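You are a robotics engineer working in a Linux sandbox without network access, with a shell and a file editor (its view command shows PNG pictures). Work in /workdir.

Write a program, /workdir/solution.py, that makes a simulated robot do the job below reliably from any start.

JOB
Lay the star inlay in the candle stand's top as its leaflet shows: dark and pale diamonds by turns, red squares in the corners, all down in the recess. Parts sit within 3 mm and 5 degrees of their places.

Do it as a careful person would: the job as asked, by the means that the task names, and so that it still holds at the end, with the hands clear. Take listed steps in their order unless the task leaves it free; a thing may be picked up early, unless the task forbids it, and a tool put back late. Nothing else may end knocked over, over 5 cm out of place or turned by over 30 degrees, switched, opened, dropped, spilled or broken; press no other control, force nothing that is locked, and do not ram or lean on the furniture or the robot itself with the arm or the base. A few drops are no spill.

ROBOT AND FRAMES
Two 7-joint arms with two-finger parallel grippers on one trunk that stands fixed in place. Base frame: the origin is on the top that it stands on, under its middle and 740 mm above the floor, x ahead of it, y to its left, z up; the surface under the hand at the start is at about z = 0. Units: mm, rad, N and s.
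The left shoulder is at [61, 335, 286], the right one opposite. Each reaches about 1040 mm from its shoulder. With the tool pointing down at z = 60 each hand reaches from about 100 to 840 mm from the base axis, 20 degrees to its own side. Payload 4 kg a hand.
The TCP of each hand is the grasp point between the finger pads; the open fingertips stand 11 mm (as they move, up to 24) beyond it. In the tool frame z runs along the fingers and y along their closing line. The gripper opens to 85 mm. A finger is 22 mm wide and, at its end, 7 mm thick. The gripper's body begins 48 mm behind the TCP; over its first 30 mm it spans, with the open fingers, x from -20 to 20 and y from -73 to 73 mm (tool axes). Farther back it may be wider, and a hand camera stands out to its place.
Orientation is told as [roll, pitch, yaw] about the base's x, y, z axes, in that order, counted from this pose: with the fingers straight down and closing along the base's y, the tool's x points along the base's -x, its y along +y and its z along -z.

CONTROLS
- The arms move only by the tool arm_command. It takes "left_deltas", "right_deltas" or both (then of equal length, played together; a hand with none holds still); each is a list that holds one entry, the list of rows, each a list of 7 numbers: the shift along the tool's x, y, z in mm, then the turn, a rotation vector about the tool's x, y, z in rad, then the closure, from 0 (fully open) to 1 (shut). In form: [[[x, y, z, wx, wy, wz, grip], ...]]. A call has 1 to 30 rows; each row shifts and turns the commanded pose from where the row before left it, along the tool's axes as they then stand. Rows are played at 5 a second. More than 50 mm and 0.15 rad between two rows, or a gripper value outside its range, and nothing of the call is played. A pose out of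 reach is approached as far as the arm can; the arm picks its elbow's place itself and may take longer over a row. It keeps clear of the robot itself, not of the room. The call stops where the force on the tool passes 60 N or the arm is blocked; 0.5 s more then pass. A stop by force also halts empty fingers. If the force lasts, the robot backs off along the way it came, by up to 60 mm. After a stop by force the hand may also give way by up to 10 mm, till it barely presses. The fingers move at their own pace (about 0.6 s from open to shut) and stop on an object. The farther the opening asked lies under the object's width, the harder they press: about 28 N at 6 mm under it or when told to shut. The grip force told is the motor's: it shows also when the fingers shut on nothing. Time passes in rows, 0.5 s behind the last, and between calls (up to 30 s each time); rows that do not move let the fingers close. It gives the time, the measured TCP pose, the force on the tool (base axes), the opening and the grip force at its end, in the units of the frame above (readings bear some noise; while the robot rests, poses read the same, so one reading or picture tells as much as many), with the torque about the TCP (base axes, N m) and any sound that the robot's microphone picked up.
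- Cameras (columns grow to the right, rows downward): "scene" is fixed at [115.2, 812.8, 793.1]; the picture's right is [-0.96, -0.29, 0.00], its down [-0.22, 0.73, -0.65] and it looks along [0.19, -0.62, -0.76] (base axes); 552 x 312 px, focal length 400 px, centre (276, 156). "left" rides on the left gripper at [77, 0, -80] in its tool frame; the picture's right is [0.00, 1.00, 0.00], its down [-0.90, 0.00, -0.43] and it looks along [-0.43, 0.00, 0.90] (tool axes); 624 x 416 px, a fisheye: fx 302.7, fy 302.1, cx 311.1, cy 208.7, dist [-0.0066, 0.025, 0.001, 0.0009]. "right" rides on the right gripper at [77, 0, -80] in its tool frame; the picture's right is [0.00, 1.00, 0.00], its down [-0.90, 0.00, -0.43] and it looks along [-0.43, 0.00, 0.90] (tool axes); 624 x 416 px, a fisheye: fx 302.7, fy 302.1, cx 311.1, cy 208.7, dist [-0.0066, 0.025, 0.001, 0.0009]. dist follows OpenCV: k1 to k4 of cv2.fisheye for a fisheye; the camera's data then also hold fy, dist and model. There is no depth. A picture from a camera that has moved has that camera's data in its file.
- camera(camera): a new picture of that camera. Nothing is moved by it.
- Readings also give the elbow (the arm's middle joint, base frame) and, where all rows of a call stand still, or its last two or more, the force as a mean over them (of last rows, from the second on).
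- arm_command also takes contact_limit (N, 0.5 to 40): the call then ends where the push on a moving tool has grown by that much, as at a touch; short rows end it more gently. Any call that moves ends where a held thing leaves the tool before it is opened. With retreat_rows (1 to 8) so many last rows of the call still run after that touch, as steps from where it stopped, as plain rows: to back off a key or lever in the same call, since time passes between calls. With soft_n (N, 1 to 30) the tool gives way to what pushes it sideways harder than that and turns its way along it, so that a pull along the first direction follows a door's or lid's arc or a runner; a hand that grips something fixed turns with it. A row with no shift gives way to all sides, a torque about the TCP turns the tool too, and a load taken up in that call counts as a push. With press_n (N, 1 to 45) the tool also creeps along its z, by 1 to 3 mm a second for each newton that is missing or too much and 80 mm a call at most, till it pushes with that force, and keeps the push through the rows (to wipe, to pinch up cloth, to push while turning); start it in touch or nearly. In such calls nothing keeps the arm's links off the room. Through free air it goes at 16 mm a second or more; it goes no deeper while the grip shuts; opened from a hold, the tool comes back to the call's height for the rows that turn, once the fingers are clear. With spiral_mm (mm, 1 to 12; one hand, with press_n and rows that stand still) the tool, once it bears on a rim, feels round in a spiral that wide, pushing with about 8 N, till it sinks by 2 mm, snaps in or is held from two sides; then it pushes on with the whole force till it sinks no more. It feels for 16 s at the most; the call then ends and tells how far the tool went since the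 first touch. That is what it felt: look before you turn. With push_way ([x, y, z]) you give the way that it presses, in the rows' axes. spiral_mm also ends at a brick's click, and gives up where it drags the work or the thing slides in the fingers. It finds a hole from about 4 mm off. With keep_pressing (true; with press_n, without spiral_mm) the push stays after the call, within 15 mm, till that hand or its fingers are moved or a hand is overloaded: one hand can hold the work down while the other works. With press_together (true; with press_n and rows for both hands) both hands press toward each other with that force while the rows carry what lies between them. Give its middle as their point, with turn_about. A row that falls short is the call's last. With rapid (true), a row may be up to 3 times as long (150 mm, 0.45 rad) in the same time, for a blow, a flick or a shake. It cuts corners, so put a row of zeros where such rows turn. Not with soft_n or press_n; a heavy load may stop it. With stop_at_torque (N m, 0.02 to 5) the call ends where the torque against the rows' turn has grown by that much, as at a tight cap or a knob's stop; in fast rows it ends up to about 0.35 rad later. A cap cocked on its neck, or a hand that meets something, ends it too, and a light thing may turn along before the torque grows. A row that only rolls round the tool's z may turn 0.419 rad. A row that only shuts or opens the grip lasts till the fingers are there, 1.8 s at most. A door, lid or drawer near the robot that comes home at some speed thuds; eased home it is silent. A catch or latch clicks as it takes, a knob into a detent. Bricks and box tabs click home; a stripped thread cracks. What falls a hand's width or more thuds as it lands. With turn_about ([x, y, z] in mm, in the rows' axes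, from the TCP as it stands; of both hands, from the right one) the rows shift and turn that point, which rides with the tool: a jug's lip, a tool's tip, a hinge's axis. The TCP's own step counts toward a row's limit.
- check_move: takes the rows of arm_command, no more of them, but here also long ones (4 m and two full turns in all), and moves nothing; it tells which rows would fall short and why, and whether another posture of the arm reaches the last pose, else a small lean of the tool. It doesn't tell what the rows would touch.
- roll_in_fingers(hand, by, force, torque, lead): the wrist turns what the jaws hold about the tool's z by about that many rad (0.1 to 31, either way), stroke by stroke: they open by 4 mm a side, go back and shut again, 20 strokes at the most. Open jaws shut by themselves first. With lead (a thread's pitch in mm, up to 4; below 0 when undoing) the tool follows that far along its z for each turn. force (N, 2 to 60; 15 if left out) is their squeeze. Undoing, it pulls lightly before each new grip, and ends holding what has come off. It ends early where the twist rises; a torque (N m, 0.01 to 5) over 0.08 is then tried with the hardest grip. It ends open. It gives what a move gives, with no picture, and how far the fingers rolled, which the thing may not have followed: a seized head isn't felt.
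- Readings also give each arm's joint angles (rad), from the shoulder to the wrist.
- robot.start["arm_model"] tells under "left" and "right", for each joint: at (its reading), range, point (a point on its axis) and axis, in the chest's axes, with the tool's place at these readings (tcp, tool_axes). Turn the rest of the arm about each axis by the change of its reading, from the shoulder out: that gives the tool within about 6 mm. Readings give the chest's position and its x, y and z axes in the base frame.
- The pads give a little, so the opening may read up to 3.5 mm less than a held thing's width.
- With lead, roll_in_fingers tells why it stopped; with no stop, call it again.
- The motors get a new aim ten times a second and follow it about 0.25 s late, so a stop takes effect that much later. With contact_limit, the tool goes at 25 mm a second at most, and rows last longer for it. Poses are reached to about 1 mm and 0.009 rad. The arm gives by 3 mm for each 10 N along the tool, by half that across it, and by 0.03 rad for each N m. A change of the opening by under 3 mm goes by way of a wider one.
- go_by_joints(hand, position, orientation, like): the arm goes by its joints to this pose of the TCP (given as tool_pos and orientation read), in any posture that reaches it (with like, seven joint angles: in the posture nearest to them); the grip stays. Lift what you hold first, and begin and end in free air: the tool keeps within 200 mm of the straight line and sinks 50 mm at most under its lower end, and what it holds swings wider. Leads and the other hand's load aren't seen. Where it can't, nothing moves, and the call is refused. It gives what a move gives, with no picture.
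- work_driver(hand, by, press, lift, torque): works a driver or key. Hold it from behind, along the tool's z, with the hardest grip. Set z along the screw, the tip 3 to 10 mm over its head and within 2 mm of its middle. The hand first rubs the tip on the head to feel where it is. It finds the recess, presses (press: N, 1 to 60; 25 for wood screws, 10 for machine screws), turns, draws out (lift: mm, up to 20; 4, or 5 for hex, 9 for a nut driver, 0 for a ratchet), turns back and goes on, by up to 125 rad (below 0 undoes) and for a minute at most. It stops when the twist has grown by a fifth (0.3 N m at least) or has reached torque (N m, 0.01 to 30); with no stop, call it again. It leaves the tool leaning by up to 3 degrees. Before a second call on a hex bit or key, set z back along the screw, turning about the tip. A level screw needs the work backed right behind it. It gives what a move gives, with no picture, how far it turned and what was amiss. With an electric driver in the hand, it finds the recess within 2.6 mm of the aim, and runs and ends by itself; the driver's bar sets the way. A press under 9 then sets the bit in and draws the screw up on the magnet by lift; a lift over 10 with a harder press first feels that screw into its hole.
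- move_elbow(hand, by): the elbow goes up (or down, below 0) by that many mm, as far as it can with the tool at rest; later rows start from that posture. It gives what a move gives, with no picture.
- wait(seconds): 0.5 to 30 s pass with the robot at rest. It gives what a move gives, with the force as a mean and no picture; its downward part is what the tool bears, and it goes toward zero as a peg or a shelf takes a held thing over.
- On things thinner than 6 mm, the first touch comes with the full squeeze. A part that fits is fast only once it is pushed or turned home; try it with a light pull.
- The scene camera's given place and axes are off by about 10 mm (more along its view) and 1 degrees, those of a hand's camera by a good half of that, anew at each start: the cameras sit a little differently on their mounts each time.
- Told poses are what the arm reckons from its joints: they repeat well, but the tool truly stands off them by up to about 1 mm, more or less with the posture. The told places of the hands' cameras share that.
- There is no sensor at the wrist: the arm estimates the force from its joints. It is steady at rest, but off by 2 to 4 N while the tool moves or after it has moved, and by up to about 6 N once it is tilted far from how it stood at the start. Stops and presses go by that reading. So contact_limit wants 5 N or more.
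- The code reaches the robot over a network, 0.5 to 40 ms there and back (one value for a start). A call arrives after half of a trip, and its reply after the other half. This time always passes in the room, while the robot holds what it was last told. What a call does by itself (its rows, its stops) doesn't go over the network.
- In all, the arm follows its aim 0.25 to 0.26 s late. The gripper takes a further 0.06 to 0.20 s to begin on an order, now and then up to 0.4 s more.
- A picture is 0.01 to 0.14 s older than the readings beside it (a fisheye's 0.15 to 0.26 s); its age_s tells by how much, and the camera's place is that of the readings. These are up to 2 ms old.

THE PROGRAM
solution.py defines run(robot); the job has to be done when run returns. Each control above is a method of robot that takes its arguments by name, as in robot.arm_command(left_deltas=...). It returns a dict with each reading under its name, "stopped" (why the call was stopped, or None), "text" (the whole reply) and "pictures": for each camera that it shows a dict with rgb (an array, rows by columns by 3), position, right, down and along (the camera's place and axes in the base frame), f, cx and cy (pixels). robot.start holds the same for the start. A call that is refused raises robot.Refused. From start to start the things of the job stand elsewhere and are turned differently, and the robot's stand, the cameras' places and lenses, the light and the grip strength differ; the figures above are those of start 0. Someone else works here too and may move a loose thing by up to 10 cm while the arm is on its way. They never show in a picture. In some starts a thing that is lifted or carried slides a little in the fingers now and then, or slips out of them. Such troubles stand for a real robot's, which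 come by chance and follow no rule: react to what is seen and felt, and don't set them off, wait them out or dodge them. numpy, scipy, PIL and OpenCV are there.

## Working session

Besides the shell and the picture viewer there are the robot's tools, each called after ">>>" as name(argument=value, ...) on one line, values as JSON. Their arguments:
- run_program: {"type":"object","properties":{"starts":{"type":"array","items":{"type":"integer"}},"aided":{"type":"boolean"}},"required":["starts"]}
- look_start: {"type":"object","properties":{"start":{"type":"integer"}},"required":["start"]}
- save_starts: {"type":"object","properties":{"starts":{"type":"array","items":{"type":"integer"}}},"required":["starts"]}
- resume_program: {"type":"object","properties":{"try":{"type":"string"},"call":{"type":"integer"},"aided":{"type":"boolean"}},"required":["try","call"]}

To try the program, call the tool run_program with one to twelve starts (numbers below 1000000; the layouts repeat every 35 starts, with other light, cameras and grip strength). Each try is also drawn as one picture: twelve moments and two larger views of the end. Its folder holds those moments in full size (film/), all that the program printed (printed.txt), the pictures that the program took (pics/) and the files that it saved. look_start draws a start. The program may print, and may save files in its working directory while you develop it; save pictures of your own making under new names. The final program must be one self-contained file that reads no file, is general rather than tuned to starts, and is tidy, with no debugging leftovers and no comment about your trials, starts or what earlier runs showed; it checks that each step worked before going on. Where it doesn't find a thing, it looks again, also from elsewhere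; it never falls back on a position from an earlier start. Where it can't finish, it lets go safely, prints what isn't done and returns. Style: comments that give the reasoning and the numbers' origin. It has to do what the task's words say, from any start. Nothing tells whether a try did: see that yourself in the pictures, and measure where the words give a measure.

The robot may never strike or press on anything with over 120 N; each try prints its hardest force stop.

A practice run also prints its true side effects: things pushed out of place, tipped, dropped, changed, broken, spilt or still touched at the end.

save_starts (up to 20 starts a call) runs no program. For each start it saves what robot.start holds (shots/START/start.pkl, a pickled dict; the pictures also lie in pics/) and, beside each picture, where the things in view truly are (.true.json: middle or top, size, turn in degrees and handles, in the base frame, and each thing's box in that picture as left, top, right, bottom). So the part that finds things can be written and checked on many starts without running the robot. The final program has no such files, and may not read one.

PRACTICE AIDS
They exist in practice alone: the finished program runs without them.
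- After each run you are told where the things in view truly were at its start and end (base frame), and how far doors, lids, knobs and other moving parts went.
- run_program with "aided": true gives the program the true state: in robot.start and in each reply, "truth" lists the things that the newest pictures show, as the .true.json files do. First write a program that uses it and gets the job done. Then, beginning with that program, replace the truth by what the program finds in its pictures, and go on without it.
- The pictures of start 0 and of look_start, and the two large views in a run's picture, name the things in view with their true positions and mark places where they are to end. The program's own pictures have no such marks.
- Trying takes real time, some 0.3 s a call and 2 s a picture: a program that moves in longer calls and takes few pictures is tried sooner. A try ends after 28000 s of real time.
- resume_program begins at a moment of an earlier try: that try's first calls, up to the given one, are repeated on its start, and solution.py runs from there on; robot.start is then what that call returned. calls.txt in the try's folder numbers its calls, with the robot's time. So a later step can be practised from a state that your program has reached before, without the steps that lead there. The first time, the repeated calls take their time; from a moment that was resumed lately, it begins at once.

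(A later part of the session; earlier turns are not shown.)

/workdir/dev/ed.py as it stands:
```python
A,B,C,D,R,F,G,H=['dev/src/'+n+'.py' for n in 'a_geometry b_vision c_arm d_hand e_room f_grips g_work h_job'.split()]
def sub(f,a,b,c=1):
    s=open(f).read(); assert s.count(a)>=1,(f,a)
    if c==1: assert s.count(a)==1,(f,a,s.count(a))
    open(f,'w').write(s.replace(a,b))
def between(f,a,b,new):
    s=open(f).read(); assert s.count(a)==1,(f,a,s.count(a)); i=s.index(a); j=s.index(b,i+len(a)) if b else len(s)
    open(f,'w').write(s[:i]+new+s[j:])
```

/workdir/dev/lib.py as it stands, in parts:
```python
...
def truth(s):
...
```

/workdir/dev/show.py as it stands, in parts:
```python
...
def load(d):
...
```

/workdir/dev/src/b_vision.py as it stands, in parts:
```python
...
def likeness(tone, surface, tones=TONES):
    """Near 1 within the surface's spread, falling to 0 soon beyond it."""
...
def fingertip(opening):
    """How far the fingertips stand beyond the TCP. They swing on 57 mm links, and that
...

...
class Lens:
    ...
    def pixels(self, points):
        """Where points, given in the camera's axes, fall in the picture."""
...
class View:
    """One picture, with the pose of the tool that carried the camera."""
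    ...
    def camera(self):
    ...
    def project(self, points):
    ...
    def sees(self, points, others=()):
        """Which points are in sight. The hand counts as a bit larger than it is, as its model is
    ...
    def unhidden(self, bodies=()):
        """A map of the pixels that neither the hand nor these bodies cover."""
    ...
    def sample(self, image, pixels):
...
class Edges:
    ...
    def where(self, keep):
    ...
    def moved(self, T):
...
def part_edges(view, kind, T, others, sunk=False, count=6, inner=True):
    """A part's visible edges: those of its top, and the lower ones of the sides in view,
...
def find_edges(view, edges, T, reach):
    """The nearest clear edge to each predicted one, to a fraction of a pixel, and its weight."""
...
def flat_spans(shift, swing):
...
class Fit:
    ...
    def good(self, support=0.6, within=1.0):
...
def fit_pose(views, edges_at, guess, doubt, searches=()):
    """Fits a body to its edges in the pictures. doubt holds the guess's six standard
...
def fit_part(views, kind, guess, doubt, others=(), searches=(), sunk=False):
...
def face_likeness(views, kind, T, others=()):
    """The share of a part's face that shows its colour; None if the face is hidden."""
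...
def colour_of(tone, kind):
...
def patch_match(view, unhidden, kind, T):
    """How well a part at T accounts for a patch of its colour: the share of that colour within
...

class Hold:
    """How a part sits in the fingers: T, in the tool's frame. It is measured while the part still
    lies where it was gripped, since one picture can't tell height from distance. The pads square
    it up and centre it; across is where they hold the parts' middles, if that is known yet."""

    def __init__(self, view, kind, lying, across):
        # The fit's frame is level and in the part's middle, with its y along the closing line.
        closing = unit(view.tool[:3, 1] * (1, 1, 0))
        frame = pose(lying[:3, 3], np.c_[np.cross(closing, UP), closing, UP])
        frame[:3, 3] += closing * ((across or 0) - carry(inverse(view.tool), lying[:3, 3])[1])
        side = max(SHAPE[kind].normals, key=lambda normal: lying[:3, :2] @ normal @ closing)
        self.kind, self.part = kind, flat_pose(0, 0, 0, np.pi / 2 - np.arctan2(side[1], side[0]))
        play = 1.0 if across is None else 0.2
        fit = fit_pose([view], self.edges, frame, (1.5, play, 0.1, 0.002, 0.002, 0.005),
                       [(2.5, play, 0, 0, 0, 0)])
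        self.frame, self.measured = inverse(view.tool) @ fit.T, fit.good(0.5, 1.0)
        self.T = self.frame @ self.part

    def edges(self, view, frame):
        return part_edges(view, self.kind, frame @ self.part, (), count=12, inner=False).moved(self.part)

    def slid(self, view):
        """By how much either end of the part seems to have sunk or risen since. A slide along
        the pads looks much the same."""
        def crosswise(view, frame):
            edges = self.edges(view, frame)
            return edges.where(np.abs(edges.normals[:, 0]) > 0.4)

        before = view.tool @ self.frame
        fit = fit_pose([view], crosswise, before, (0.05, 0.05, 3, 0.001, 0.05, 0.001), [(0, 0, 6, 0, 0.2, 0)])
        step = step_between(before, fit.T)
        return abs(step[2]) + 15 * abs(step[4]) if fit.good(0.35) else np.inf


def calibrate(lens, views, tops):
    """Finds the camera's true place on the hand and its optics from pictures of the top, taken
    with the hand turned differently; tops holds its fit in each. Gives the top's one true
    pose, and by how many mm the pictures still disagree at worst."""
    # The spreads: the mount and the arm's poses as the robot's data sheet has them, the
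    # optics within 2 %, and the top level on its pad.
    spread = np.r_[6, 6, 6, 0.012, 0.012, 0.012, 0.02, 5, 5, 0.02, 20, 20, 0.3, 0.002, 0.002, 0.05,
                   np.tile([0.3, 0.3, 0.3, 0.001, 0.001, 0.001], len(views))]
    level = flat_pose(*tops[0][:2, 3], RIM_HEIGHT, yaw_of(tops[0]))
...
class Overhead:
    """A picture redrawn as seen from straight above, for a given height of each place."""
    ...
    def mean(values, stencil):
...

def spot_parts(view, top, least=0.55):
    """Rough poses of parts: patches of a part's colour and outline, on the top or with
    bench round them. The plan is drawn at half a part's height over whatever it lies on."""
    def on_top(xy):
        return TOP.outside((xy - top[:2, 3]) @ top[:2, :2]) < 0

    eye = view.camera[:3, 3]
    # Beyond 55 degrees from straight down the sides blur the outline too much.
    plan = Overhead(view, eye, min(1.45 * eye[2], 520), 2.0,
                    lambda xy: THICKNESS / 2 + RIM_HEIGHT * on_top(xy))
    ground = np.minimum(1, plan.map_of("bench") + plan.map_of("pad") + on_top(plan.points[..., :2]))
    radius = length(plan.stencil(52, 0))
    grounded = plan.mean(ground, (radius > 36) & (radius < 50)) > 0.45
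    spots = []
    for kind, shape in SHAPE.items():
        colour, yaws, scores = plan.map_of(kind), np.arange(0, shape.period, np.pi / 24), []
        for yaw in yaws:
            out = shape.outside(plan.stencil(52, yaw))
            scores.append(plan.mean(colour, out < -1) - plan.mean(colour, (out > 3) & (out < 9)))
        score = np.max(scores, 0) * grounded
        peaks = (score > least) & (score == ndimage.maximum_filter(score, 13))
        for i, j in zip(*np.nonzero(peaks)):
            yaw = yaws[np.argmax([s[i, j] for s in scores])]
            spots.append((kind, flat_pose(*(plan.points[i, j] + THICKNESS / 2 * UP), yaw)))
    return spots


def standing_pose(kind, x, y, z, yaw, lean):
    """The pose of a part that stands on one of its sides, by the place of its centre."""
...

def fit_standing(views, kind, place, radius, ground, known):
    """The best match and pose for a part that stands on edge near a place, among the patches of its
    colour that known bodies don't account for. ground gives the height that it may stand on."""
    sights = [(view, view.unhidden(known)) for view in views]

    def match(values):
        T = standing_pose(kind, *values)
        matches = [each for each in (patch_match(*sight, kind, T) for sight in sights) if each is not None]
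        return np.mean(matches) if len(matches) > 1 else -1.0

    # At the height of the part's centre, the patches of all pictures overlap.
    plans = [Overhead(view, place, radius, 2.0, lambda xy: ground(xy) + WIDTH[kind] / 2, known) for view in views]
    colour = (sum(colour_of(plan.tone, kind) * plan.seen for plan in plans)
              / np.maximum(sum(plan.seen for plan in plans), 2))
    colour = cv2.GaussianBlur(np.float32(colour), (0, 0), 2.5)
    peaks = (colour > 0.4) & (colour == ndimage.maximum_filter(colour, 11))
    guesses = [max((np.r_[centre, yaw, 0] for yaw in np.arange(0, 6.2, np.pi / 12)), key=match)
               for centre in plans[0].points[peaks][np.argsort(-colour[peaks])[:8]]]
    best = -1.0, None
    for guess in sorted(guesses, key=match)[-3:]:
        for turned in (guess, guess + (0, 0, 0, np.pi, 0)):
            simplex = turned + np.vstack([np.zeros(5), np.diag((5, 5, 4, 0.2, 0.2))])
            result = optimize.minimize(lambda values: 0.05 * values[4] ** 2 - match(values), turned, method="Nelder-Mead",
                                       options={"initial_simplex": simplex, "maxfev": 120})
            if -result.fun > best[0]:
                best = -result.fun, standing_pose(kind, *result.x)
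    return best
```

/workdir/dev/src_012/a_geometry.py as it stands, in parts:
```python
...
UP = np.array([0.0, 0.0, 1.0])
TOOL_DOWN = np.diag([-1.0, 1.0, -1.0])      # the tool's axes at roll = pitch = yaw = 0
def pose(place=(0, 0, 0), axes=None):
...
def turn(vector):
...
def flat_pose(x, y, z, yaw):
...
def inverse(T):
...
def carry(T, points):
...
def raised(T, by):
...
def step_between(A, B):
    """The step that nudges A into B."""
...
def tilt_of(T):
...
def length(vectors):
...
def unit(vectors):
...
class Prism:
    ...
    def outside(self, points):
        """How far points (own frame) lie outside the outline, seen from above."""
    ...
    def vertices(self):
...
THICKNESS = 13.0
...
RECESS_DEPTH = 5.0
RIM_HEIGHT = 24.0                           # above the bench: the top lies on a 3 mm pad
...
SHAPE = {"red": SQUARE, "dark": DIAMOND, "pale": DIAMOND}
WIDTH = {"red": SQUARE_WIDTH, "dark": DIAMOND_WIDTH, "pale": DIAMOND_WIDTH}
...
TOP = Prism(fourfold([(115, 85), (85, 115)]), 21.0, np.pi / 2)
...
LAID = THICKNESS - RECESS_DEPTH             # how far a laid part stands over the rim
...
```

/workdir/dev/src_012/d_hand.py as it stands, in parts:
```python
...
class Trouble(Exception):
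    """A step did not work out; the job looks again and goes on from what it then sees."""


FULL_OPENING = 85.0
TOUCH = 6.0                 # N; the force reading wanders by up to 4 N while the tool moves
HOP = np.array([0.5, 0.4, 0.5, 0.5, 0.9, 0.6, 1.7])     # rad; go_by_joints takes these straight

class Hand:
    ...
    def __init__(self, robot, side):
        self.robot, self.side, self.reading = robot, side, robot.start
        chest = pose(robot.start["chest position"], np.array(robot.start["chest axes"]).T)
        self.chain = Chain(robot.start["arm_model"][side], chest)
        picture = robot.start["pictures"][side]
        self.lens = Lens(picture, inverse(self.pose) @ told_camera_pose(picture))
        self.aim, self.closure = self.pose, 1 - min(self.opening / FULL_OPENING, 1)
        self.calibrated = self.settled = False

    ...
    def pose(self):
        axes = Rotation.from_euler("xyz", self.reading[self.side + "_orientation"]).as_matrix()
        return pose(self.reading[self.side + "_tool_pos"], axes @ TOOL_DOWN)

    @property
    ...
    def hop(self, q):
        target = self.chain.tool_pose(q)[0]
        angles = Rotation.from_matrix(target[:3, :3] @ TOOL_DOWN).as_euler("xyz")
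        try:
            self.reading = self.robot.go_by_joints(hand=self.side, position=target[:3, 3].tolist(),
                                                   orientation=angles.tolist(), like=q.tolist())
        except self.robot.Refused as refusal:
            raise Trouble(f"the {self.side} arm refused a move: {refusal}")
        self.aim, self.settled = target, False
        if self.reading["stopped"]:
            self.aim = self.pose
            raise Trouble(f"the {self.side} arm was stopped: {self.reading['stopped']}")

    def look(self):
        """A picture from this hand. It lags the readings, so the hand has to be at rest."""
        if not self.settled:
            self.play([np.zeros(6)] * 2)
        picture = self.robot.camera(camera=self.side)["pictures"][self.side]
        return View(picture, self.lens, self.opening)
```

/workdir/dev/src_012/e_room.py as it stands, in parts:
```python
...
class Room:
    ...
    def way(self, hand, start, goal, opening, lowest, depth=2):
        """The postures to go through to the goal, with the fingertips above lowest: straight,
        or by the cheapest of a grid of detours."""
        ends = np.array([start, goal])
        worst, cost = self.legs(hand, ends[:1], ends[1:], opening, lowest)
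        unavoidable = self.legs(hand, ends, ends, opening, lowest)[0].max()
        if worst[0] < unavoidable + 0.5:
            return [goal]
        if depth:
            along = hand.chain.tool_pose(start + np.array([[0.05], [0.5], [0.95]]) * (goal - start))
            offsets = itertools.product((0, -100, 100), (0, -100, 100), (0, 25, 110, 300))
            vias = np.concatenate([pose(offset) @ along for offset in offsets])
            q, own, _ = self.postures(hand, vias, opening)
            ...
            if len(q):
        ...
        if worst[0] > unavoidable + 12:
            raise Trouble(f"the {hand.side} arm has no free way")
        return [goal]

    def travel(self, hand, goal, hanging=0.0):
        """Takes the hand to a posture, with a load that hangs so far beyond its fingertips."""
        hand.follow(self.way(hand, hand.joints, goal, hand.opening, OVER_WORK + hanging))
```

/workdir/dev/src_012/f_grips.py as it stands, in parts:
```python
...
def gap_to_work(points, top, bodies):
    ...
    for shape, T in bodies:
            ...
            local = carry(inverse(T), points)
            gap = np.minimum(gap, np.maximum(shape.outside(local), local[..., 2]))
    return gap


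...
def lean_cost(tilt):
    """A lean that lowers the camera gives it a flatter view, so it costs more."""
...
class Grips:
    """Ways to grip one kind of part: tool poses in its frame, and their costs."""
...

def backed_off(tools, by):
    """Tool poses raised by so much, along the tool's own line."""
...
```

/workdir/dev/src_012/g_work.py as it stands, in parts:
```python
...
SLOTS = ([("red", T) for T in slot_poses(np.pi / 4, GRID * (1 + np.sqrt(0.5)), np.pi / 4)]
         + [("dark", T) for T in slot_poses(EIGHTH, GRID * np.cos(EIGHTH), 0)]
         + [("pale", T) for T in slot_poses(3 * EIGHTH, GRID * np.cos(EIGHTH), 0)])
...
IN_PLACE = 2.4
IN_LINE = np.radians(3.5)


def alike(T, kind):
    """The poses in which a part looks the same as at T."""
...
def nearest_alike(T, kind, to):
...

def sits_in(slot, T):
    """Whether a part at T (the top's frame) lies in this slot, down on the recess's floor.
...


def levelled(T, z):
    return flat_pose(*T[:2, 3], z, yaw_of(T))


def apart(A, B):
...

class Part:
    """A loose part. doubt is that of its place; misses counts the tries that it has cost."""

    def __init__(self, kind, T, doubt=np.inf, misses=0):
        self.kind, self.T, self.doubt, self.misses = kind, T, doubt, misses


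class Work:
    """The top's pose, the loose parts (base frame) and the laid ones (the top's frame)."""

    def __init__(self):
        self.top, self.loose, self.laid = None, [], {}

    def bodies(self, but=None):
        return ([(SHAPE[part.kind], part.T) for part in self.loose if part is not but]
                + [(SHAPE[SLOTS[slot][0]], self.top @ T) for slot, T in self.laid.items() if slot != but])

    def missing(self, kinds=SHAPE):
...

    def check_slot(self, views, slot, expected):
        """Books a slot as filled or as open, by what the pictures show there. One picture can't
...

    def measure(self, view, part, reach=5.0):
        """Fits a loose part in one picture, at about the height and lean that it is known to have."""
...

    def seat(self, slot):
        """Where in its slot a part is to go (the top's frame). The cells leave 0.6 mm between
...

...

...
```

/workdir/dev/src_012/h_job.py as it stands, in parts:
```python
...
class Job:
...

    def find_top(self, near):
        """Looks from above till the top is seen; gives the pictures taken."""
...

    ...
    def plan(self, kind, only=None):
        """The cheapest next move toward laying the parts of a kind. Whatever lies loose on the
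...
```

```bash
cd /workdir; python3 - <<'E'
exec(open('dev/ed.py').read())
# ---- Hold
between(B,'class Hold:','def calibrate(','''class Hold:
    """How a part sits in the fingers: T, in the tool's frame. It is measured while the part still
    lies where it was gripped, since one picture can't tell height from distance. The pads square
    it up and centre it; across is where they hold the parts' middles, if that is known yet."""

    def __init__(self, view, kind, lying, across):
        def silhouette(view, frame):
            return part_edges(view, kind, frame @ part, (), count=12, inner=False).moved(part)

        # The fit's frame is level and in the part's middle, with its y along the closing line.
        closing = unit(view.tool[:3, 1] * (1, 1, 0))
        frame = pose(lying[:3, 3], np.c_[np.cross(closing, UP), closing, UP])
        frame[:3, 3] += closing * ((across or 0) - carry(inverse(view.tool), lying[:3, 3])[1])
        side = max(SHAPE[kind].normals, key=lambda normal: lying[:3, :2] @ normal @ closing)
        part = flat_pose(0, 0, 0, np.pi / 2 - np.arctan2(side[1], side[0]))
        play = 1.0 if across is None else 0.2
        fit = fit_pose([view], silhouette, frame, (1.5, play, 0.1, 0.002, 0.002, 0.005),
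                       [(2.5, play, 0, 0, 0, 0)])
        self.frame, self.measured = inverse(view.tool) @ fit.T, fit.good(0.4, 1.0)
        self.T = self.frame @ part
        edges = silhouette(view, fit.T)
        self.crosswise = edges.where(np.abs(edges.normals[:, 0]) > 0.4)

    def kept(self, view):
        """The share of the edges across the fingers that are still on their pixels. A slide
        of 1 mm moves them all off; shadows and parts of their own colour hide about half."""
        if len(self.crosswise.points) < 8:
            return 1.0
        frame = view.tool @ self.frame
        found, _, clear = find_edges(view, self.crosswise, frame, 2.0)
        return ((clear > 0) & (length(found - view.project(carry(frame, self.crosswise.points))) < 1.6)).mean()


''')
between(B,'def fit_standing(',None,'''def mean_match(sights, kind, T):
    """patch_match over pairs of a picture and its unhidden pixels; it takes two to tell a pose."""
    matches = [each for each in (patch_match(*sight, kind, T) for sight in sights) if each is not None]
    return np.mean(matches) if len(matches) > 1 else -1.0


def fit_standing(views, kind, place, radius, ground, known):
    """The best match and pose for a part that stands on edge near a place, among the patches of its
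    colour that known bodies don't account for. ground gives the height that it may stand on."""
    sights = [(view, view.unhidden(known)) for view in views]

    def match(values):
        return mean_match(sights, kind, standing_pose(kind, *values)) - 0.05 * values[4] ** 2

    # At the height of the part's centre, the patches of all pictures overlap.
    plans = [Overhead(view, place, radius, 2.0, lambda xy: ground(xy) + WIDTH[kind] / 2, known) for view in views]
    colour = (sum(colour_of(plan.tone, kind) * plan.seen for plan in plans)
              / np.maximum(sum(plan.seen for plan in plans), 2))
    colour = cv2.GaussianBlur(np.float32(colour), (0, 0), 2.5)
    peaks = (colour > 0.4) & (colour == ndimage.maximum_filter(colour, 11))
    guesses = [max((np.r_[centre, yaw, 0] for yaw in np.arange(0, 6.2, np.pi / 12)), key=match)
               for centre in plans[0].points[peaks][np.argsort(-colour[peaks])[:8]]]
    best = -1.0, None
    for guess in sorted(guesses, key=match)[-3:]:
        for turned in (guess, guess + (0, 0, 0, np.pi, 0)):
            simplex = turned + np.vstack([np.zeros(5), np.diag((5, 5, 4, 0.2, 0.2))])
            result = optimize.minimize(lambda values: -match(values), turned, method="Nelder-Mead",
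                                       options={"initial_simplex": simplex, "maxfev": 120})
            if -result.fun > best[0]:
                best = -result.fun, standing_pose(kind, *result.x)
    return best
''')
# ---- Hand
sub(D,'''    """A step did not work out; the job looks again and goes on from what it then sees."""
''','''    """A step did not work out; the job looks again and goes on from what it then sees."""


class NoWay(Trouble):
    """A move was not even begun."""
''')
sub(D,'''        self.robot, self.side, self.reading = robot, side, robot.start
''','''        self.robot, self.side, self.reading = robot, side, robot.start
        self.bias = np.eye(4)
''')
sub(D,'''        return pose(self.reading[self.side + "_tool_pos"], axes @ TOOL_DOWN)
''','''        return pose(self.reading[self.side + "_tool_pos"], axes @ TOOL_DOWN) @ self.bias
''')
sub(D,'raise Trouble(f"the {self.side} arm refused a move: {refusal}")','raise NoWay(f"the {self.side} arm refused a move: {refusal}")')
sub(D,"self.aim, self.settled = target, False","self.aim, self.settled = target @ self.bias, False")
between(D,'    def look(self):',None,'''    def look(self):
        """A picture from this hand. It lags the readings, so the hand has to be at rest. The tool's
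        reading strays from the camera's told place by up to 1 mm with the posture. All else is
        measured from the camera, so from here on the reading is corrected to agree with it."""
        if not self.settled:
            self.play([np.zeros(6)] * 2)
        view = View(self.robot.camera(camera=self.side)["pictures"][self.side], self.lens, self.opening)
        stray = inverse(self.pose) @ view.tool
        self.bias, self.aim = self.bias @ stray, self.aim @ stray
        return view
''')
# ---- Room
sub(R,'raise Trouble(f"the {hand.side} arm has no free way")','raise NoWay(f"the {hand.side} arm has no free way")')
between(R,'''
    def travel(self''',None,'')
# ---- Grips
sub(F,'''            gap = np.minimum(gap, np.maximum(shape.outside(local), local[..., 2]))
''','''            beyond = np.abs(local[..., 2] + THICKNESS / 2) - THICKNESS / 2
            gap = np.minimum(gap, np.maximum(shape.outside(local), beyond))
''')
sub(F,'''def backed_off(''','''def face_grips(kind):
    """Grips by the two faces, for a part that stands on edge. Its pose is known only to a few mm,
    so the fingers open wide; they reach 14 down from its upper side."""
    poses, costs = [], []
    for normal, closing, tilt in itertools.product(SHAPE[kind].normals, (UP, -UP), np.radians((0, -20, 20, 38))):
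        up = np.r_[normal, 0]
        axes = np.c_[np.cross(closing, -up), closing, -up] @ turn((0, tilt, 0))
        tip = (WIDTH[kind] / 2 - 14) * up - THICKNESS / 2 * UP
        poses.append(pose(tip - fingertip(THICKNESS) * axes[:, 2], axes))
        costs.append(lean_cost(tilt))
    return [Grips(poses, costs, THICKNESS, THICKNESS + play) for play in (30, 14)]


def backed_off(''')
E
tail -5 dev/src/e_room.py
```

```text
                    return (self.way(hand, start, via, opening, lowest, depth - 1)
                            + self.way(hand, via, goal, opening, lowest, depth - 1))
        if worst[0] > unavoidable + 12:
            raise NoWay(f"the {hand.side} arm has no free way")
        return [goal]
```

```bash
cd /workdir; cat > dev/t19.py <<'E'
from show import *
rows=[]
for d in sys.argv[1:]:
    s=int(d.split('start')[1]);top,parts,_=truth(s);L,view=load(d)
    for i in range(len(L['views'])):
        v=view(i)
        if v.camera[2,3]<120 or (i>8 and v.camera[2,3]<230 and i%4): continue
        w=Work();w.top=top
        for kind,g in spot_parts(v,top,0.5):
            if w.on_top(g): continue
            f=w.measure(v,Part(kind,levelled(g,13)))
            if not f.good(.6,3): continue
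            true=any(k==kind and apart(T,f.T)<12 for k,T in parts)
            m=patch_match(v,v.unhidden([(SHAPE[k],T) for k,T in parts if k==kind and apart(T,f.T)>12]),kind,f.T)
            rows.append((s,i,kind,true,*f.T[:2,3].round(),f.support,np.nan if m is None else m))
for k in SHAPE:
    m=np.array([r[-1] for r in rows if r[3] and r[2]==k]);print(k,len(m),np.isnan(m).sum(),np.nanpercentile(m,[0,2,5,10,25,50]))
print([(r[0],r[1],r[2],round(r[-2],2),round(float(r[-1]),2)) for r in rows if r[3] and r[-1]<.75])
print('FALSE',[(r[0],r[1],r[2],int(r[4]),int(r[5]),round(float(r[-2]),2),round(float(r[-1]),2)) for r in rows if not r[3]])
E
export PYTHONPATH=dev:$PYTHONPATH; (python3 dev/t19.py runs/012_start{2,4,5} > /tmp/a.txt &  python3 dev/t19.py runs/012_start{13,19,24} > /tmp/b.txt; wait); sed 's/np.float64//g' /tmp/a.txt /tmp/b.txt
```

```text
red 50 0 [1. 1. 1. 1. 1. 1.]
dark 65 0 [0.95 0.99 0.99 0.99 0.99 0.99]
pale 88 0 [0.84 0.86 0.88 0.89 0.91 0.94]
[]
FALSE [(2, 0, 'pale', 526, -29, 0.67, 0.39), (2, 1, 'pale', 533, -34, 0.75, 0.42), (2, 2, 'pale', 535, -34, 0.75, 0.37), (2, 5, 'pale', 537, -35, 0.62, 0.38), (2, 53, 'dark', 393, -90, 0.72, 0.97), (2, 53, 'pale', 197, -217, 0.67, 0.81), (2, 53, 'pale', 529, -34, 0.72, 0.39), (2, 63, 'dark', 392, -87, 0.79, 0.91), (2, 63, 'pale', 199, -218, 0.67, 0.81), (2, 63, 'pale', 530, -31, 0.67, 0.4), (4, 0, 'pale', 542, 696, 0.67, 0.2), (4, 2, 'pale', 540, 695, 0.71, 0.17), (4, 28, 'red', 346, 390, 0.8, -0.3), (5, 0, 'pale', 527, 685, 0.75, 0.17), (5, 1, 'pale', 534, 683, 0.75, 0.41), (5, 60, 'dark', 420, 259, 0.83, 0.99), (5, 64, 'dark', 419, 240, 0.8, 0.99)]
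red 44 0 [1. 1. 1. 1. 1. 1.]
dark 70 1 [0.96 0.99 0.99 0.99 0.99 0.99]
pale 72 0 [0.78 0.86 0.86 0.88 0.91 0.95]
[]
FALSE [(13, 0, 'pale', 532, 689, 0.83, 0.18), (13, 1, 'pale', 206, 82, 0.69, 0.71), (13, 1, 'pale', 535, 296, 0.75, 0.33), (19, 0, 'pale', 540, 403, 0.83, 0.22), (19, 1, 'pale', 533, 3, 0.75, 0.4), (19, 2, 'pale', 298, 476, 0.64, nan), (19, 2, 'pale', 537, 2, 0.62, 0.38), (19, 5, 'pale', 535, 2, 0.78, 0.33), (19, 36, 'pale', 534, 1, 0.82, 0.38), (19, 44, 'dark', 400, 418, 0.87, 0.99), (19, 48, 'pale', 532, 4, 0.8, 0.58), (24, 1, 'pale', 531, 0, 0.67, 0.31), (24, 12, 'red', 409, -56, 0.97, 1.0), (24, 20, 'red', 456, 156, 1.0, -0.33), (24, 28, 'red', 139, -101, 1.0, 1.0), (24, 40, 'red', 138, -122, 1.0, 1.0)]
```

```bash
cd /workdir; python3 - <<'E'
exec(open('dev/ed.py').read())
sub(G,'''IN_LINE = np.radians(3.5)
''','''IN_LINE = np.radians(3.5)
# A part that is caught on the rim has a corner 5 too high; pictures tell that to 2 mm.
RAISED = 3.0
''')
between(G,'def sits_in(','def levelled(','''def off_slot(slot, T):
    """How far a part at T (the top's frame) lies beside this slot, is turned in it, and has its
    highest corner over a laid part's face."""
    kind, place = SLOTS[slot]
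    miss = step_between(place, nearest_alike(T, kind, place))
    return np.array([length(miss[:2]), abs(miss[5]), carry(T, SHAPE[kind].vertices())[:, 2].max() - LAID])


def sits_in(slot, T):
    return (off_slot(slot, T) < (IN_PLACE, IN_LINE, RAISED)).all()


''')
between(G,'class Part:','    def bodies(','''class Part:
    """A loose part. doubt is that of its place. A rough pose comes from patches of colour, not
    from edges. looks counts the close looks that it has been given."""

    def __init__(self, kind, T, doubt=np.inf, rough=False):
        self.kind, self.T, self.doubt, self.rough, self.looks = kind, T, doubt, rough, 0


class Work:
    """The top's pose, the loose parts (base frame) and the laid ones (the top's frame)."""

    def __init__(self):
        self.top, self.loose, self.laid = None, [], {}
        self.felt = set()           # the slots whose parts were felt to be down
        self.bar = 0.72             # the share of edges and colour that makes a sighting a part

''')
between(G,'    def on_top(','    def find_top(','''    def kin(self, kind, but=None):
        """The bodies of the known parts of a kind."""
        return ([(SHAPE[kind], part.T) for part in self.loose if part.kind == kind and part is not but]
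                + [(SHAPE[kind], self.top @ T) for slot, T in self.laid.items() if SLOTS[slot][0] == kind])

    def on_top(self, T, margin=0.0):
        return TOP.outside(carry(inverse(self.top), T[:3, 3])) < margin

    def ground(self, xy):
        """The height of the bench or of the top at these places."""
        return RIM_HEIGHT * (TOP.outside((xy - self.top[:2, 3]) @ self.top[:2, :2]) < 0)

    def slot_under(self, part):
        """The open slot that a loose part has all but reached, if any."""
        T = inverse(self.top) @ part.T
        return next((slot for slot, (kind, _) in enumerate(SLOTS) if kind == part.kind and slot not in self.laid
                     and (off_slot(slot, T) < (8, 0.2, THICKNESS + 4)).all()), None)

''')
between(G,'    def check_slot(','    def seat(','''    def fit_laid(self, views, slot, T):
        """Fits a part as lying down in its slot, near T (the top's frame)."""
        return fit_part(views, SLOTS[slot][0], self.top @ levelled(T, LAID), (1, 1, 0.02, 1e-3, 1e-3, 0.03),
                        self.bodies(but=slot), [flat_spans(1.5, 0.04)], sunk=True)

    def confirm_laid(self, view, slot):
        """Whether a part that was just laid shows where it was put. One picture can't tell its
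        height, but one that isn't down seems to lie off its place."""
        expected = self.top @ self.laid[slot]
        colour = face_likeness([view], SLOTS[slot][0], expected, self.bodies(but=slot))
        fit = self.fit_laid([view], slot, self.laid[slot])
        T = inverse(self.top) @ fit.T
        if (colour or 0) > 0.6 and fit.good(0.4) and apart(fit.T, expected) < 1.6 and sits_in(slot, T):
            self.laid[slot] = T
            return True
        return False

    def check_slot(self, views, slot):
        """Books a slot as filled or as open, by pictures from several sides. False if a part
        that was laid there still shows, but doesn't seem to sit."""
        kind, known = SLOTS[slot][0], slot in self.laid
        T, others = self.laid.get(slot, SLOTS[slot][1]), self.bodies(but=slot)
        colour = face_likeness(views, kind, self.top @ T, others)
        # An empty slot has its neighbours' edges round it, so only a missing part is sought there.
        if colour is None or not (known or self.missing([kind])) or (colour > 0.6 and slot in self.felt):
            return True
        self.laid.pop(slot, None)
        self.felt.discard(slot)
        if colour > 0.6:
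            flat = self.fit_laid(views, slot, T)
            free = fit_part(views, kind, flat.T, (3, 3, 3, 0.1, 0.1, 0.03), others, sunk=True)
            T = inverse(self.top) @ flat.T
            if (flat.good(0.45 if known else 0.6) and sits_in(slot, T)
                    and off_slot(slot, inverse(self.top) @ free.T)[2] < RAISED):
                self.laid[slot] = T
        return slot in self.laid or not known or colour <= 0.6

    def measure(self, view, part, bar):
        """Fits a loose part in one picture, at about the height and lean that it is known to have.
        None if fewer of its edges than the bar show there, or its colour fits no better; the
        leaflet's corners and the like have a pale part's edges, but their colour runs on."""
        sunk = self.on_top(part.T)
        others = self.bodies(but=part) + [(TOP, raised(self.top, -RECESS_DEPTH))] * (not sunk)
        fit = fit_part([view], part.kind, part.T, (8, 8, 0.1 if sunk else 1.0, 0.004, 0.004, 0.2), others,
                       [flat_spans(5, 0.15), flat_spans(2, 0.04)], sunk)
        if not fit.good(bar, 3.0):
            return None
        match = None if sunk else patch_match(view, view.unhidden(self.kin(part.kind, part)), part.kind, fit.T)
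        return fit if match is None or match > bar else None

    def notice(self, view):
        """Brings the list of parts that lie flat on the bench up to date with a picture."""
        for part in list(self.loose):
            # A part is gone from where its own colour would have to show, but the bench does.
            face = carry(part.T, 0.35 * SHAPE[part.kind].vertices()[:4])
            if apart(part.T, view.camera) < view.camera[2, 3] and view.sees(face).all():
                tone = view.sample(view.tone, view.project(face))
                if (likeness(tone, "bench") + likeness(tone, "pad")).min() > 0.5:
                    self.loose.remove(part)
        for kind, guess in spot_parts(view, self.top):
            known = next((part for part in self.loose if part.kind == kind and apart(part.T, guess) < 24), None)
            if self.on_top(guess) or (known and (known.rough or tilt_of(known.T) > 0.05)):
                continue
            self.loose = [each for each in self.loose if each is not known]
            fit = self.measure(view, Part(kind, levelled(guess, THICKNESS)), self.bar)
            if fit is not None:
                known = known or Part(kind, fit.T)
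                if fit.spread[:2].max() < known.doubt or apart(fit.T, known.T) > 8:
                    known.T, known.doubt = nearest_alike(fit.T, kind, known.T), fit.spread[:2].max()
            if known is not None:
                self.loose.append(known)

    def fit_fallen(self, views, kind, guess, eye):
        """Fits a part that was spotted from the eye and may have fallen in any way: into the
        recess, on the rim, on other parts, aslant on any of these or against the top's side."""
        levels = [RIM_HEIGHT + LAID, RIM_HEIGHT + THICKNESS, RIM_HEIGHT + LAID + THICKNESS]
        levels = levels * self.on_top(guess, 20) + [THICKNESS, 2 * THICKNESS] * (not self.on_top(guess, -20))
        searches = [flat_spans(6, 0.15), (0, 0, 4, 0.4, 0.25, 0), flat_spans(2, 0.05), (0, 0, 2, 0.15, 0.1, 0)]
        fits = []
        for z in levels + [1.5 * THICKNESS] * (not self.on_top(guess, -20)):
            T = levelled(guess, z)
            T[:3, 3] = eye + (guess[:3, 3] - eye) * (eye[2] - z) / (eye[2] - guess[2, 3])
            fits.append(fit_part(views, kind, T, (8, 8, 6, 0.4, 0.4, 0.2), (), searches, sunk=True))
        fit = max(fits, key=lambda fit: fit.count * fit.support)
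        for z in levels:
            if np.abs(carry(fit.T, SHAPE[kind].vertices()[:4])[:, 2] - z).max() < 1.8:
                return fit_part(views, kind, levelled(fit.T, z), (2, 2, 0.02, 1e-3, 1e-3, 0.05), sunk=True)
        return fit

    def find_fallen(self, views, place, radius):
        """Finds missing parts near a place, however they lie, in pictures from several sides."""
        def near(T):
            return length(T[:2, 3] - place[:2]) < radius

        self.loose = [part for part in self.loose if not near(part.T)]
        for view in views:
            self.notice(view)
        # From one side a part that stands on edge can look like one that lies flat.
        for part in [part for part in self.loose if near(part.T)]:
            sights = [(view, view.unhidden(self.kin(part.kind, part))) for view in views]
            if -1 < mean_match(sights, part.kind, part.T) < 0.7:
                self.loose.remove(part)
        for kind in self.missing():
            known, fits = self.kin(kind), []
            for view in views:
                for guess in [T for each, T in spot_parts(view, self.top, 0.4) if each == kind and near(T)]:
                    if not any(apart(T, guess) < 12 for T in [T for _, T in known] + [fit.T for fit in fits]):
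                        fit = self.fit_fallen(views, kind, guess, view.camera[:3, 3])
                        if fit.good(0.55, 2.0) and all(length((T - fit.T)[:3, 3]) > 8 for _, T in known):
                            fits.append(fit)
            fit = max(fits, key=lambda fit: fit.support, default=None)
            if fit is None or fit.support < 0.8:
                match, T = fit_standing(views, kind, place, radius, self.ground, known)
                sights = [(view, view.unhidden(known)) for view in views]
                if match > 0.65 and (fit is None or match > mean_match(sights, kind, fit.T) + 0.05):
                    self.loose.append(Part(kind, T, rough=True))
                    continue
            if fit is not None:
                self.loose.append(Part(kind, fit.T, 0.0))

    def review(self, views):
        """Tells from pictures taken from several sides which slots are filled, and where parts
        lie loose on the top or against it."""
        self.loose = [part for part in self.loose if not self.on_top(part.T)]
        doubtful = [slot for slot in range(len(SLOTS)) if not self.check_slot(views, slot)]
        self.find_fallen(views, self.top[:3, 3], 175)
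        # What shows in a slot but fits nowhere is left to the fingertips to judge.
        for slot in doubtful:
            kind, T = SLOTS[slot][0], self.top @ SLOTS[slot][1]
            if not any(part.kind == kind and apart(part.T, T) < 20 for part in self.loose):
                self.loose.append(Part(kind, T, 0.0))

''')
sub(B,'''def spot_parts(view, top, least=0.55):''','''def spot_parts(view, top, least=0.55):''')
E
grep -n "misses\|travel(" dev/src/h_job.py
```

```text
71:                    self.room.travel(hand, q[best], THICKNESS * (self.held is not None))
216:        shuffle = part.misses * self.chance.uniform(0, 2, len(tools))
276:        best = min(plans, key=lambda plan: plan.cost + 2 * plan.part.misses)
290:            self.room.travel(hand, plan.posture)
310:        part.misses += 1
382:        self.room.travel(hand, q[best, 0], THICKNESS - LAYING_DEPTH[kind])
459:        self.room.travel(hand, q[best], 5.0)
466:        self.held, part.T, part.misses = None, places[best], part.misses - 0.7
```

```bash
cd /workdir; sed -n 1,125p dev/src/g_work.py; grep -n "def " dev/src/g_work.py dev/src/f_grips.py dev/src/d_hand.py
```

```text
# --------------------------------------------------------------------------------------
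# What is known of the top and the parts
# --------------------------------------------------------------------------------------

def slot_poses(angle, radius, yaw):
    return [flat_pose(0, 0, 0, angle + k * np.pi / 2) @ flat_pose(radius, 0, LAID, yaw) for k in range(4)]


# The leaflet's steps in their order, as places in the top's frame. Seen from above, the dark
# diamonds point 22.5 degrees counter-clockwise from the top's axes, the pale ones 67.5.
SLOTS = ([("red", T) for T in slot_poses(np.pi / 4, GRID * (1 + np.sqrt(0.5)), np.pi / 4)]
         + [("dark", T) for T in slot_poses(EIGHTH, GRID * np.cos(EIGHTH), 0)]
         + [("pale", T) for T in slot_poses(3 * EIGHTH, GRID * np.cos(EIGHTH), 0)])

# The job allows 3 mm and 5 degrees; what is left is for the error in seeing.
IN_PLACE = 2.4
IN_LINE = np.radians(3.5)
# A part that is caught on the rim has a corner 5 too high; pictures tell that to 2 mm.
RAISED = 3.0


def alike(T, kind):
    """The poses in which a part looks the same as at T."""
    return [T @ flat_pose(0, 0, 0, yaw) for yaw in np.arange(0, 6.2, SHAPE[kind].period)]


def nearest_alike(T, kind, to):
    return max(alike(T, kind), key=lambda each: each[:3, 0] @ to[:3, 0])


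def off_slot(slot, T):
    """How far a part at T (the top's frame) lies beside this slot, is turned in it, and has its
    highest corner over a laid part's face."""
    kind, place = SLOTS[slot]
    miss = step_between(place, nearest_alike(T, kind, place))
    return np.array([length(miss[:2]), abs(miss[5]), carry(T, SHAPE[kind].vertices())[:, 2].max() - LAID])


def sits_in(slot, T):
    return (off_slot(slot, T) < (IN_PLACE, IN_LINE, RAISED)).all()


def levelled(T, z):
    return flat_pose(*T[:2, 3], z, yaw_of(T))


def apart(A, B):
    return length((A - B)[:2, 3])


class Part:
    """A loose part. doubt is that of its place. A rough pose comes from patches of colour, not
    from edges. looks counts the close looks that it has been given."""

    def __init__(self, kind, T, doubt=np.inf, rough=False):
        self.kind, self.T, self.doubt, self.rough, self.looks = kind, T, doubt, rough, 0


class Work:
    """The top's pose, the loose parts (base frame) and the laid ones (the top's frame)."""

    def __init__(self):
        self.top, self.loose, self.laid = None, [], {}
        self.felt = set()           # the slots whose parts were felt to be down
        self.bar = 0.72             # the share of edges and colour that makes a sighting a part

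    def bodies(self, but=None):
        return ([(SHAPE[part.kind], part.T) for part in self.loose if part is not but]
                + [(SHAPE[SLOTS[slot][0]], self.top @ T) for slot, T in self.laid.items() if slot != but])

    def missing(self, kinds=SHAPE):
        known = [part.kind for part in self.loose] + [SLOTS[slot][0] for slot in self.laid]
        return [kind for kind in kinds if known.count(kind) < 4]

    def kin(self, kind, but=None):
        """The bodies of the known parts of a kind."""
        return ([(SHAPE[kind], part.T) for part in self.loose if part.kind == kind and part is not but]
                + [(SHAPE[kind], self.top @ T) for slot, T in self.laid.items() if SLOTS[slot][0] == kind])

    def on_top(self, T, margin=0.0):
        return TOP.outside(carry(inverse(self.top), T[:3, 3])) < margin

    def ground(self, xy):
        """The height of the bench or of the top at these places."""
        return RIM_HEIGHT * (TOP.outside((xy - self.top[:2, 3]) @ self.top[:2, :2]) < 0)

    def slot_under(self, part):
        """The open slot that a loose part has all but reached, if any."""
        T = inverse(self.top) @ part.T
        return next((slot for slot, (kind, _) in enumerate(SLOTS) if kind == part.kind and slot not in self.laid
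                     and (off_slot(slot, T) < (8, 0.2, THICKNESS + 4)).all()), None)

    def find_top(self, view):
        """Looks for the top anywhere in the picture. True if it is found."""
        score, T = spot_top(view)
        if score < 0.12:
            return False
        # The star looks the same after a quarter turn, but the laid parts keep their numbers.
        if self.top is not None:
            T = nearest_alike(T, "red", self.top)
        before, self.top = self.top, T
        for _ in range(2):
            fit = fit_top(view, self.top, (20, 20, 8, 0.02, 0.02, 0.1), self.bodies(),
                          [flat_spans(12, 0.12), flat_spans(3, 0.03)])
            self.top = fit.T
        if not fit.good(0.5, 4.0) or fit.count < 30:
            self.top = before
            return False
        return True

    def track_top(self, view):
        """Measures the top anew near where it was. True if it is seen there."""
        for searches in ([flat_spans(2, 0.01)], [flat_spans(12, 0.1), flat_spans(3, 0.02)]):
            fit = fit_top(view, levelled(self.top, RIM_HEIGHT), (5, 5, 1.0, 0.003, 0.003, 0.05), self.bodies(), searches)
            if fit.good(0.6) and fit.count >= 24:
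                self.top = fit.T
                return True
        return False

    def track_laid(self, view):
        """Measures the laid parts anew, as each newcomer may nudge its neighbours."""
        for slot, T in self.laid.items():
            fit = fit_part([view], SLOTS[slot][0], self.top @ T, (0.4, 0.4, 0.02, 1e-3, 1e-3, 0.012),
dev/src/g_work.py:7:def slot_poses(angle, radius, yaw):
dev/src/g_work.py:24:def alike(T, kind):
dev/src/g_work.py:29:def nearest_alike(T, kind, to):
dev/src/g_work.py:33:def off_slot(slot, T):
dev/src/g_work.py:41:def sits_in(slot, T):
dev/src/g_work.py:45:def levelled(T, z):
dev/src/g_work.py:49:def apart(A, B):
dev/src/g_work.py:57:    def __init__(self, kind, T, doubt=np.inf, rough=False):
dev/src/g_work.py:64:    def __init__(self):
dev/src/g_work.py:69:    def bodies(self, but=None):
dev/src/g_work.py:73:    def missing(self, kinds=SHAPE):
dev/src/g_work.py:77:    def kin(self, kind, but=None):
dev/src/g_work.py:82:    def on_top(self, T, margin=0.0):
dev/src/g_work.py:85:    def ground(self, xy):
dev/src/g_work.py:89:    def slot_under(self, part):
dev/src/g_work.py:95:    def find_top(self, view):
dev/src/g_work.py:113:    def track_top(self, view):
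dev/src/g_work.py:122:    def track_laid(self, view):
dev/src/g_work.py:130:    def fit_laid(self, views, slot, T):
dev/src/g_work.py:135:    def confirm_laid(self, view, slot):
dev/src/g_work.py:147:    def check_slot(self, views, slot):
dev/src/g_work.py:167:    def measure(self, view, part, bar):
dev/src/g_work.py:180:    def notice(self, view):
dev/src/g_work.py:202:    def fit_fallen(self, views, kind, guess, eye):
dev/src/g_work.py:219:    def find_fallen(self, views, place, radius):
dev/src/g_work.py:221:        def near(T):
dev/src/g_work.py:250:    def review(self, views):
dev/src/g_work.py:262:    def seat(self, slot):
dev/src/g_work.py:272:        def misses(step):
dev/src/f_grips.py:16:def finger_points(opening):
dev/src/f_grips.py:25:def in_poses(poses, points):
dev/src/f_grips.py:30:def gap_to_work(points, top, bodies):
dev/src/f_grips.py:46:def pad_area(kind, grips):
dev/src/f_grips.py:57:def hand_gap(tools, openings, top, bodies):
dev/src/f_grips.py:66:def leaning_grip(closing, width, depth, tilt, shift):
dev/src/f_grips.py:77:def lean_cost(tilt):
dev/src/f_grips.py:85:    def __init__(self, poses, costs, width, opening):
dev/src/f_grips.py:90:def side_grips(kind, depth, tilts, shifts):
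dev/src/f_grips.py:98:def laying_grips(kind):
dev/src/f_grips.py:104:def moving_grips(kind):
dev/src/f_grips.py:123:def face_grips(kind):
dev/src/f_grips.py:136:def backed_off(tools, by):
dev/src/d_hand.py:23:    def __init__(self, robot, side):
dev/src/d_hand.py:34:    def pose(self):
dev/src/d_hand.py:39:    def joints(self):
dev/src/d_hand.py:43:    def opening(self):
dev/src/d_hand.py:46:    def play(self, steps, **options):
dev/src/d_hand.py:58:    def glide(self, *targets, pace=20.0, feel=False, rest=False):
dev/src/d_hand.py:71:    def open_to(self, opening):
dev/src/d_hand.py:83:    def follow(self, postures):
dev/src/d_hand.py:92:    def hop(self, q):
dev/src/d_hand.py:105:    def look(self):
```

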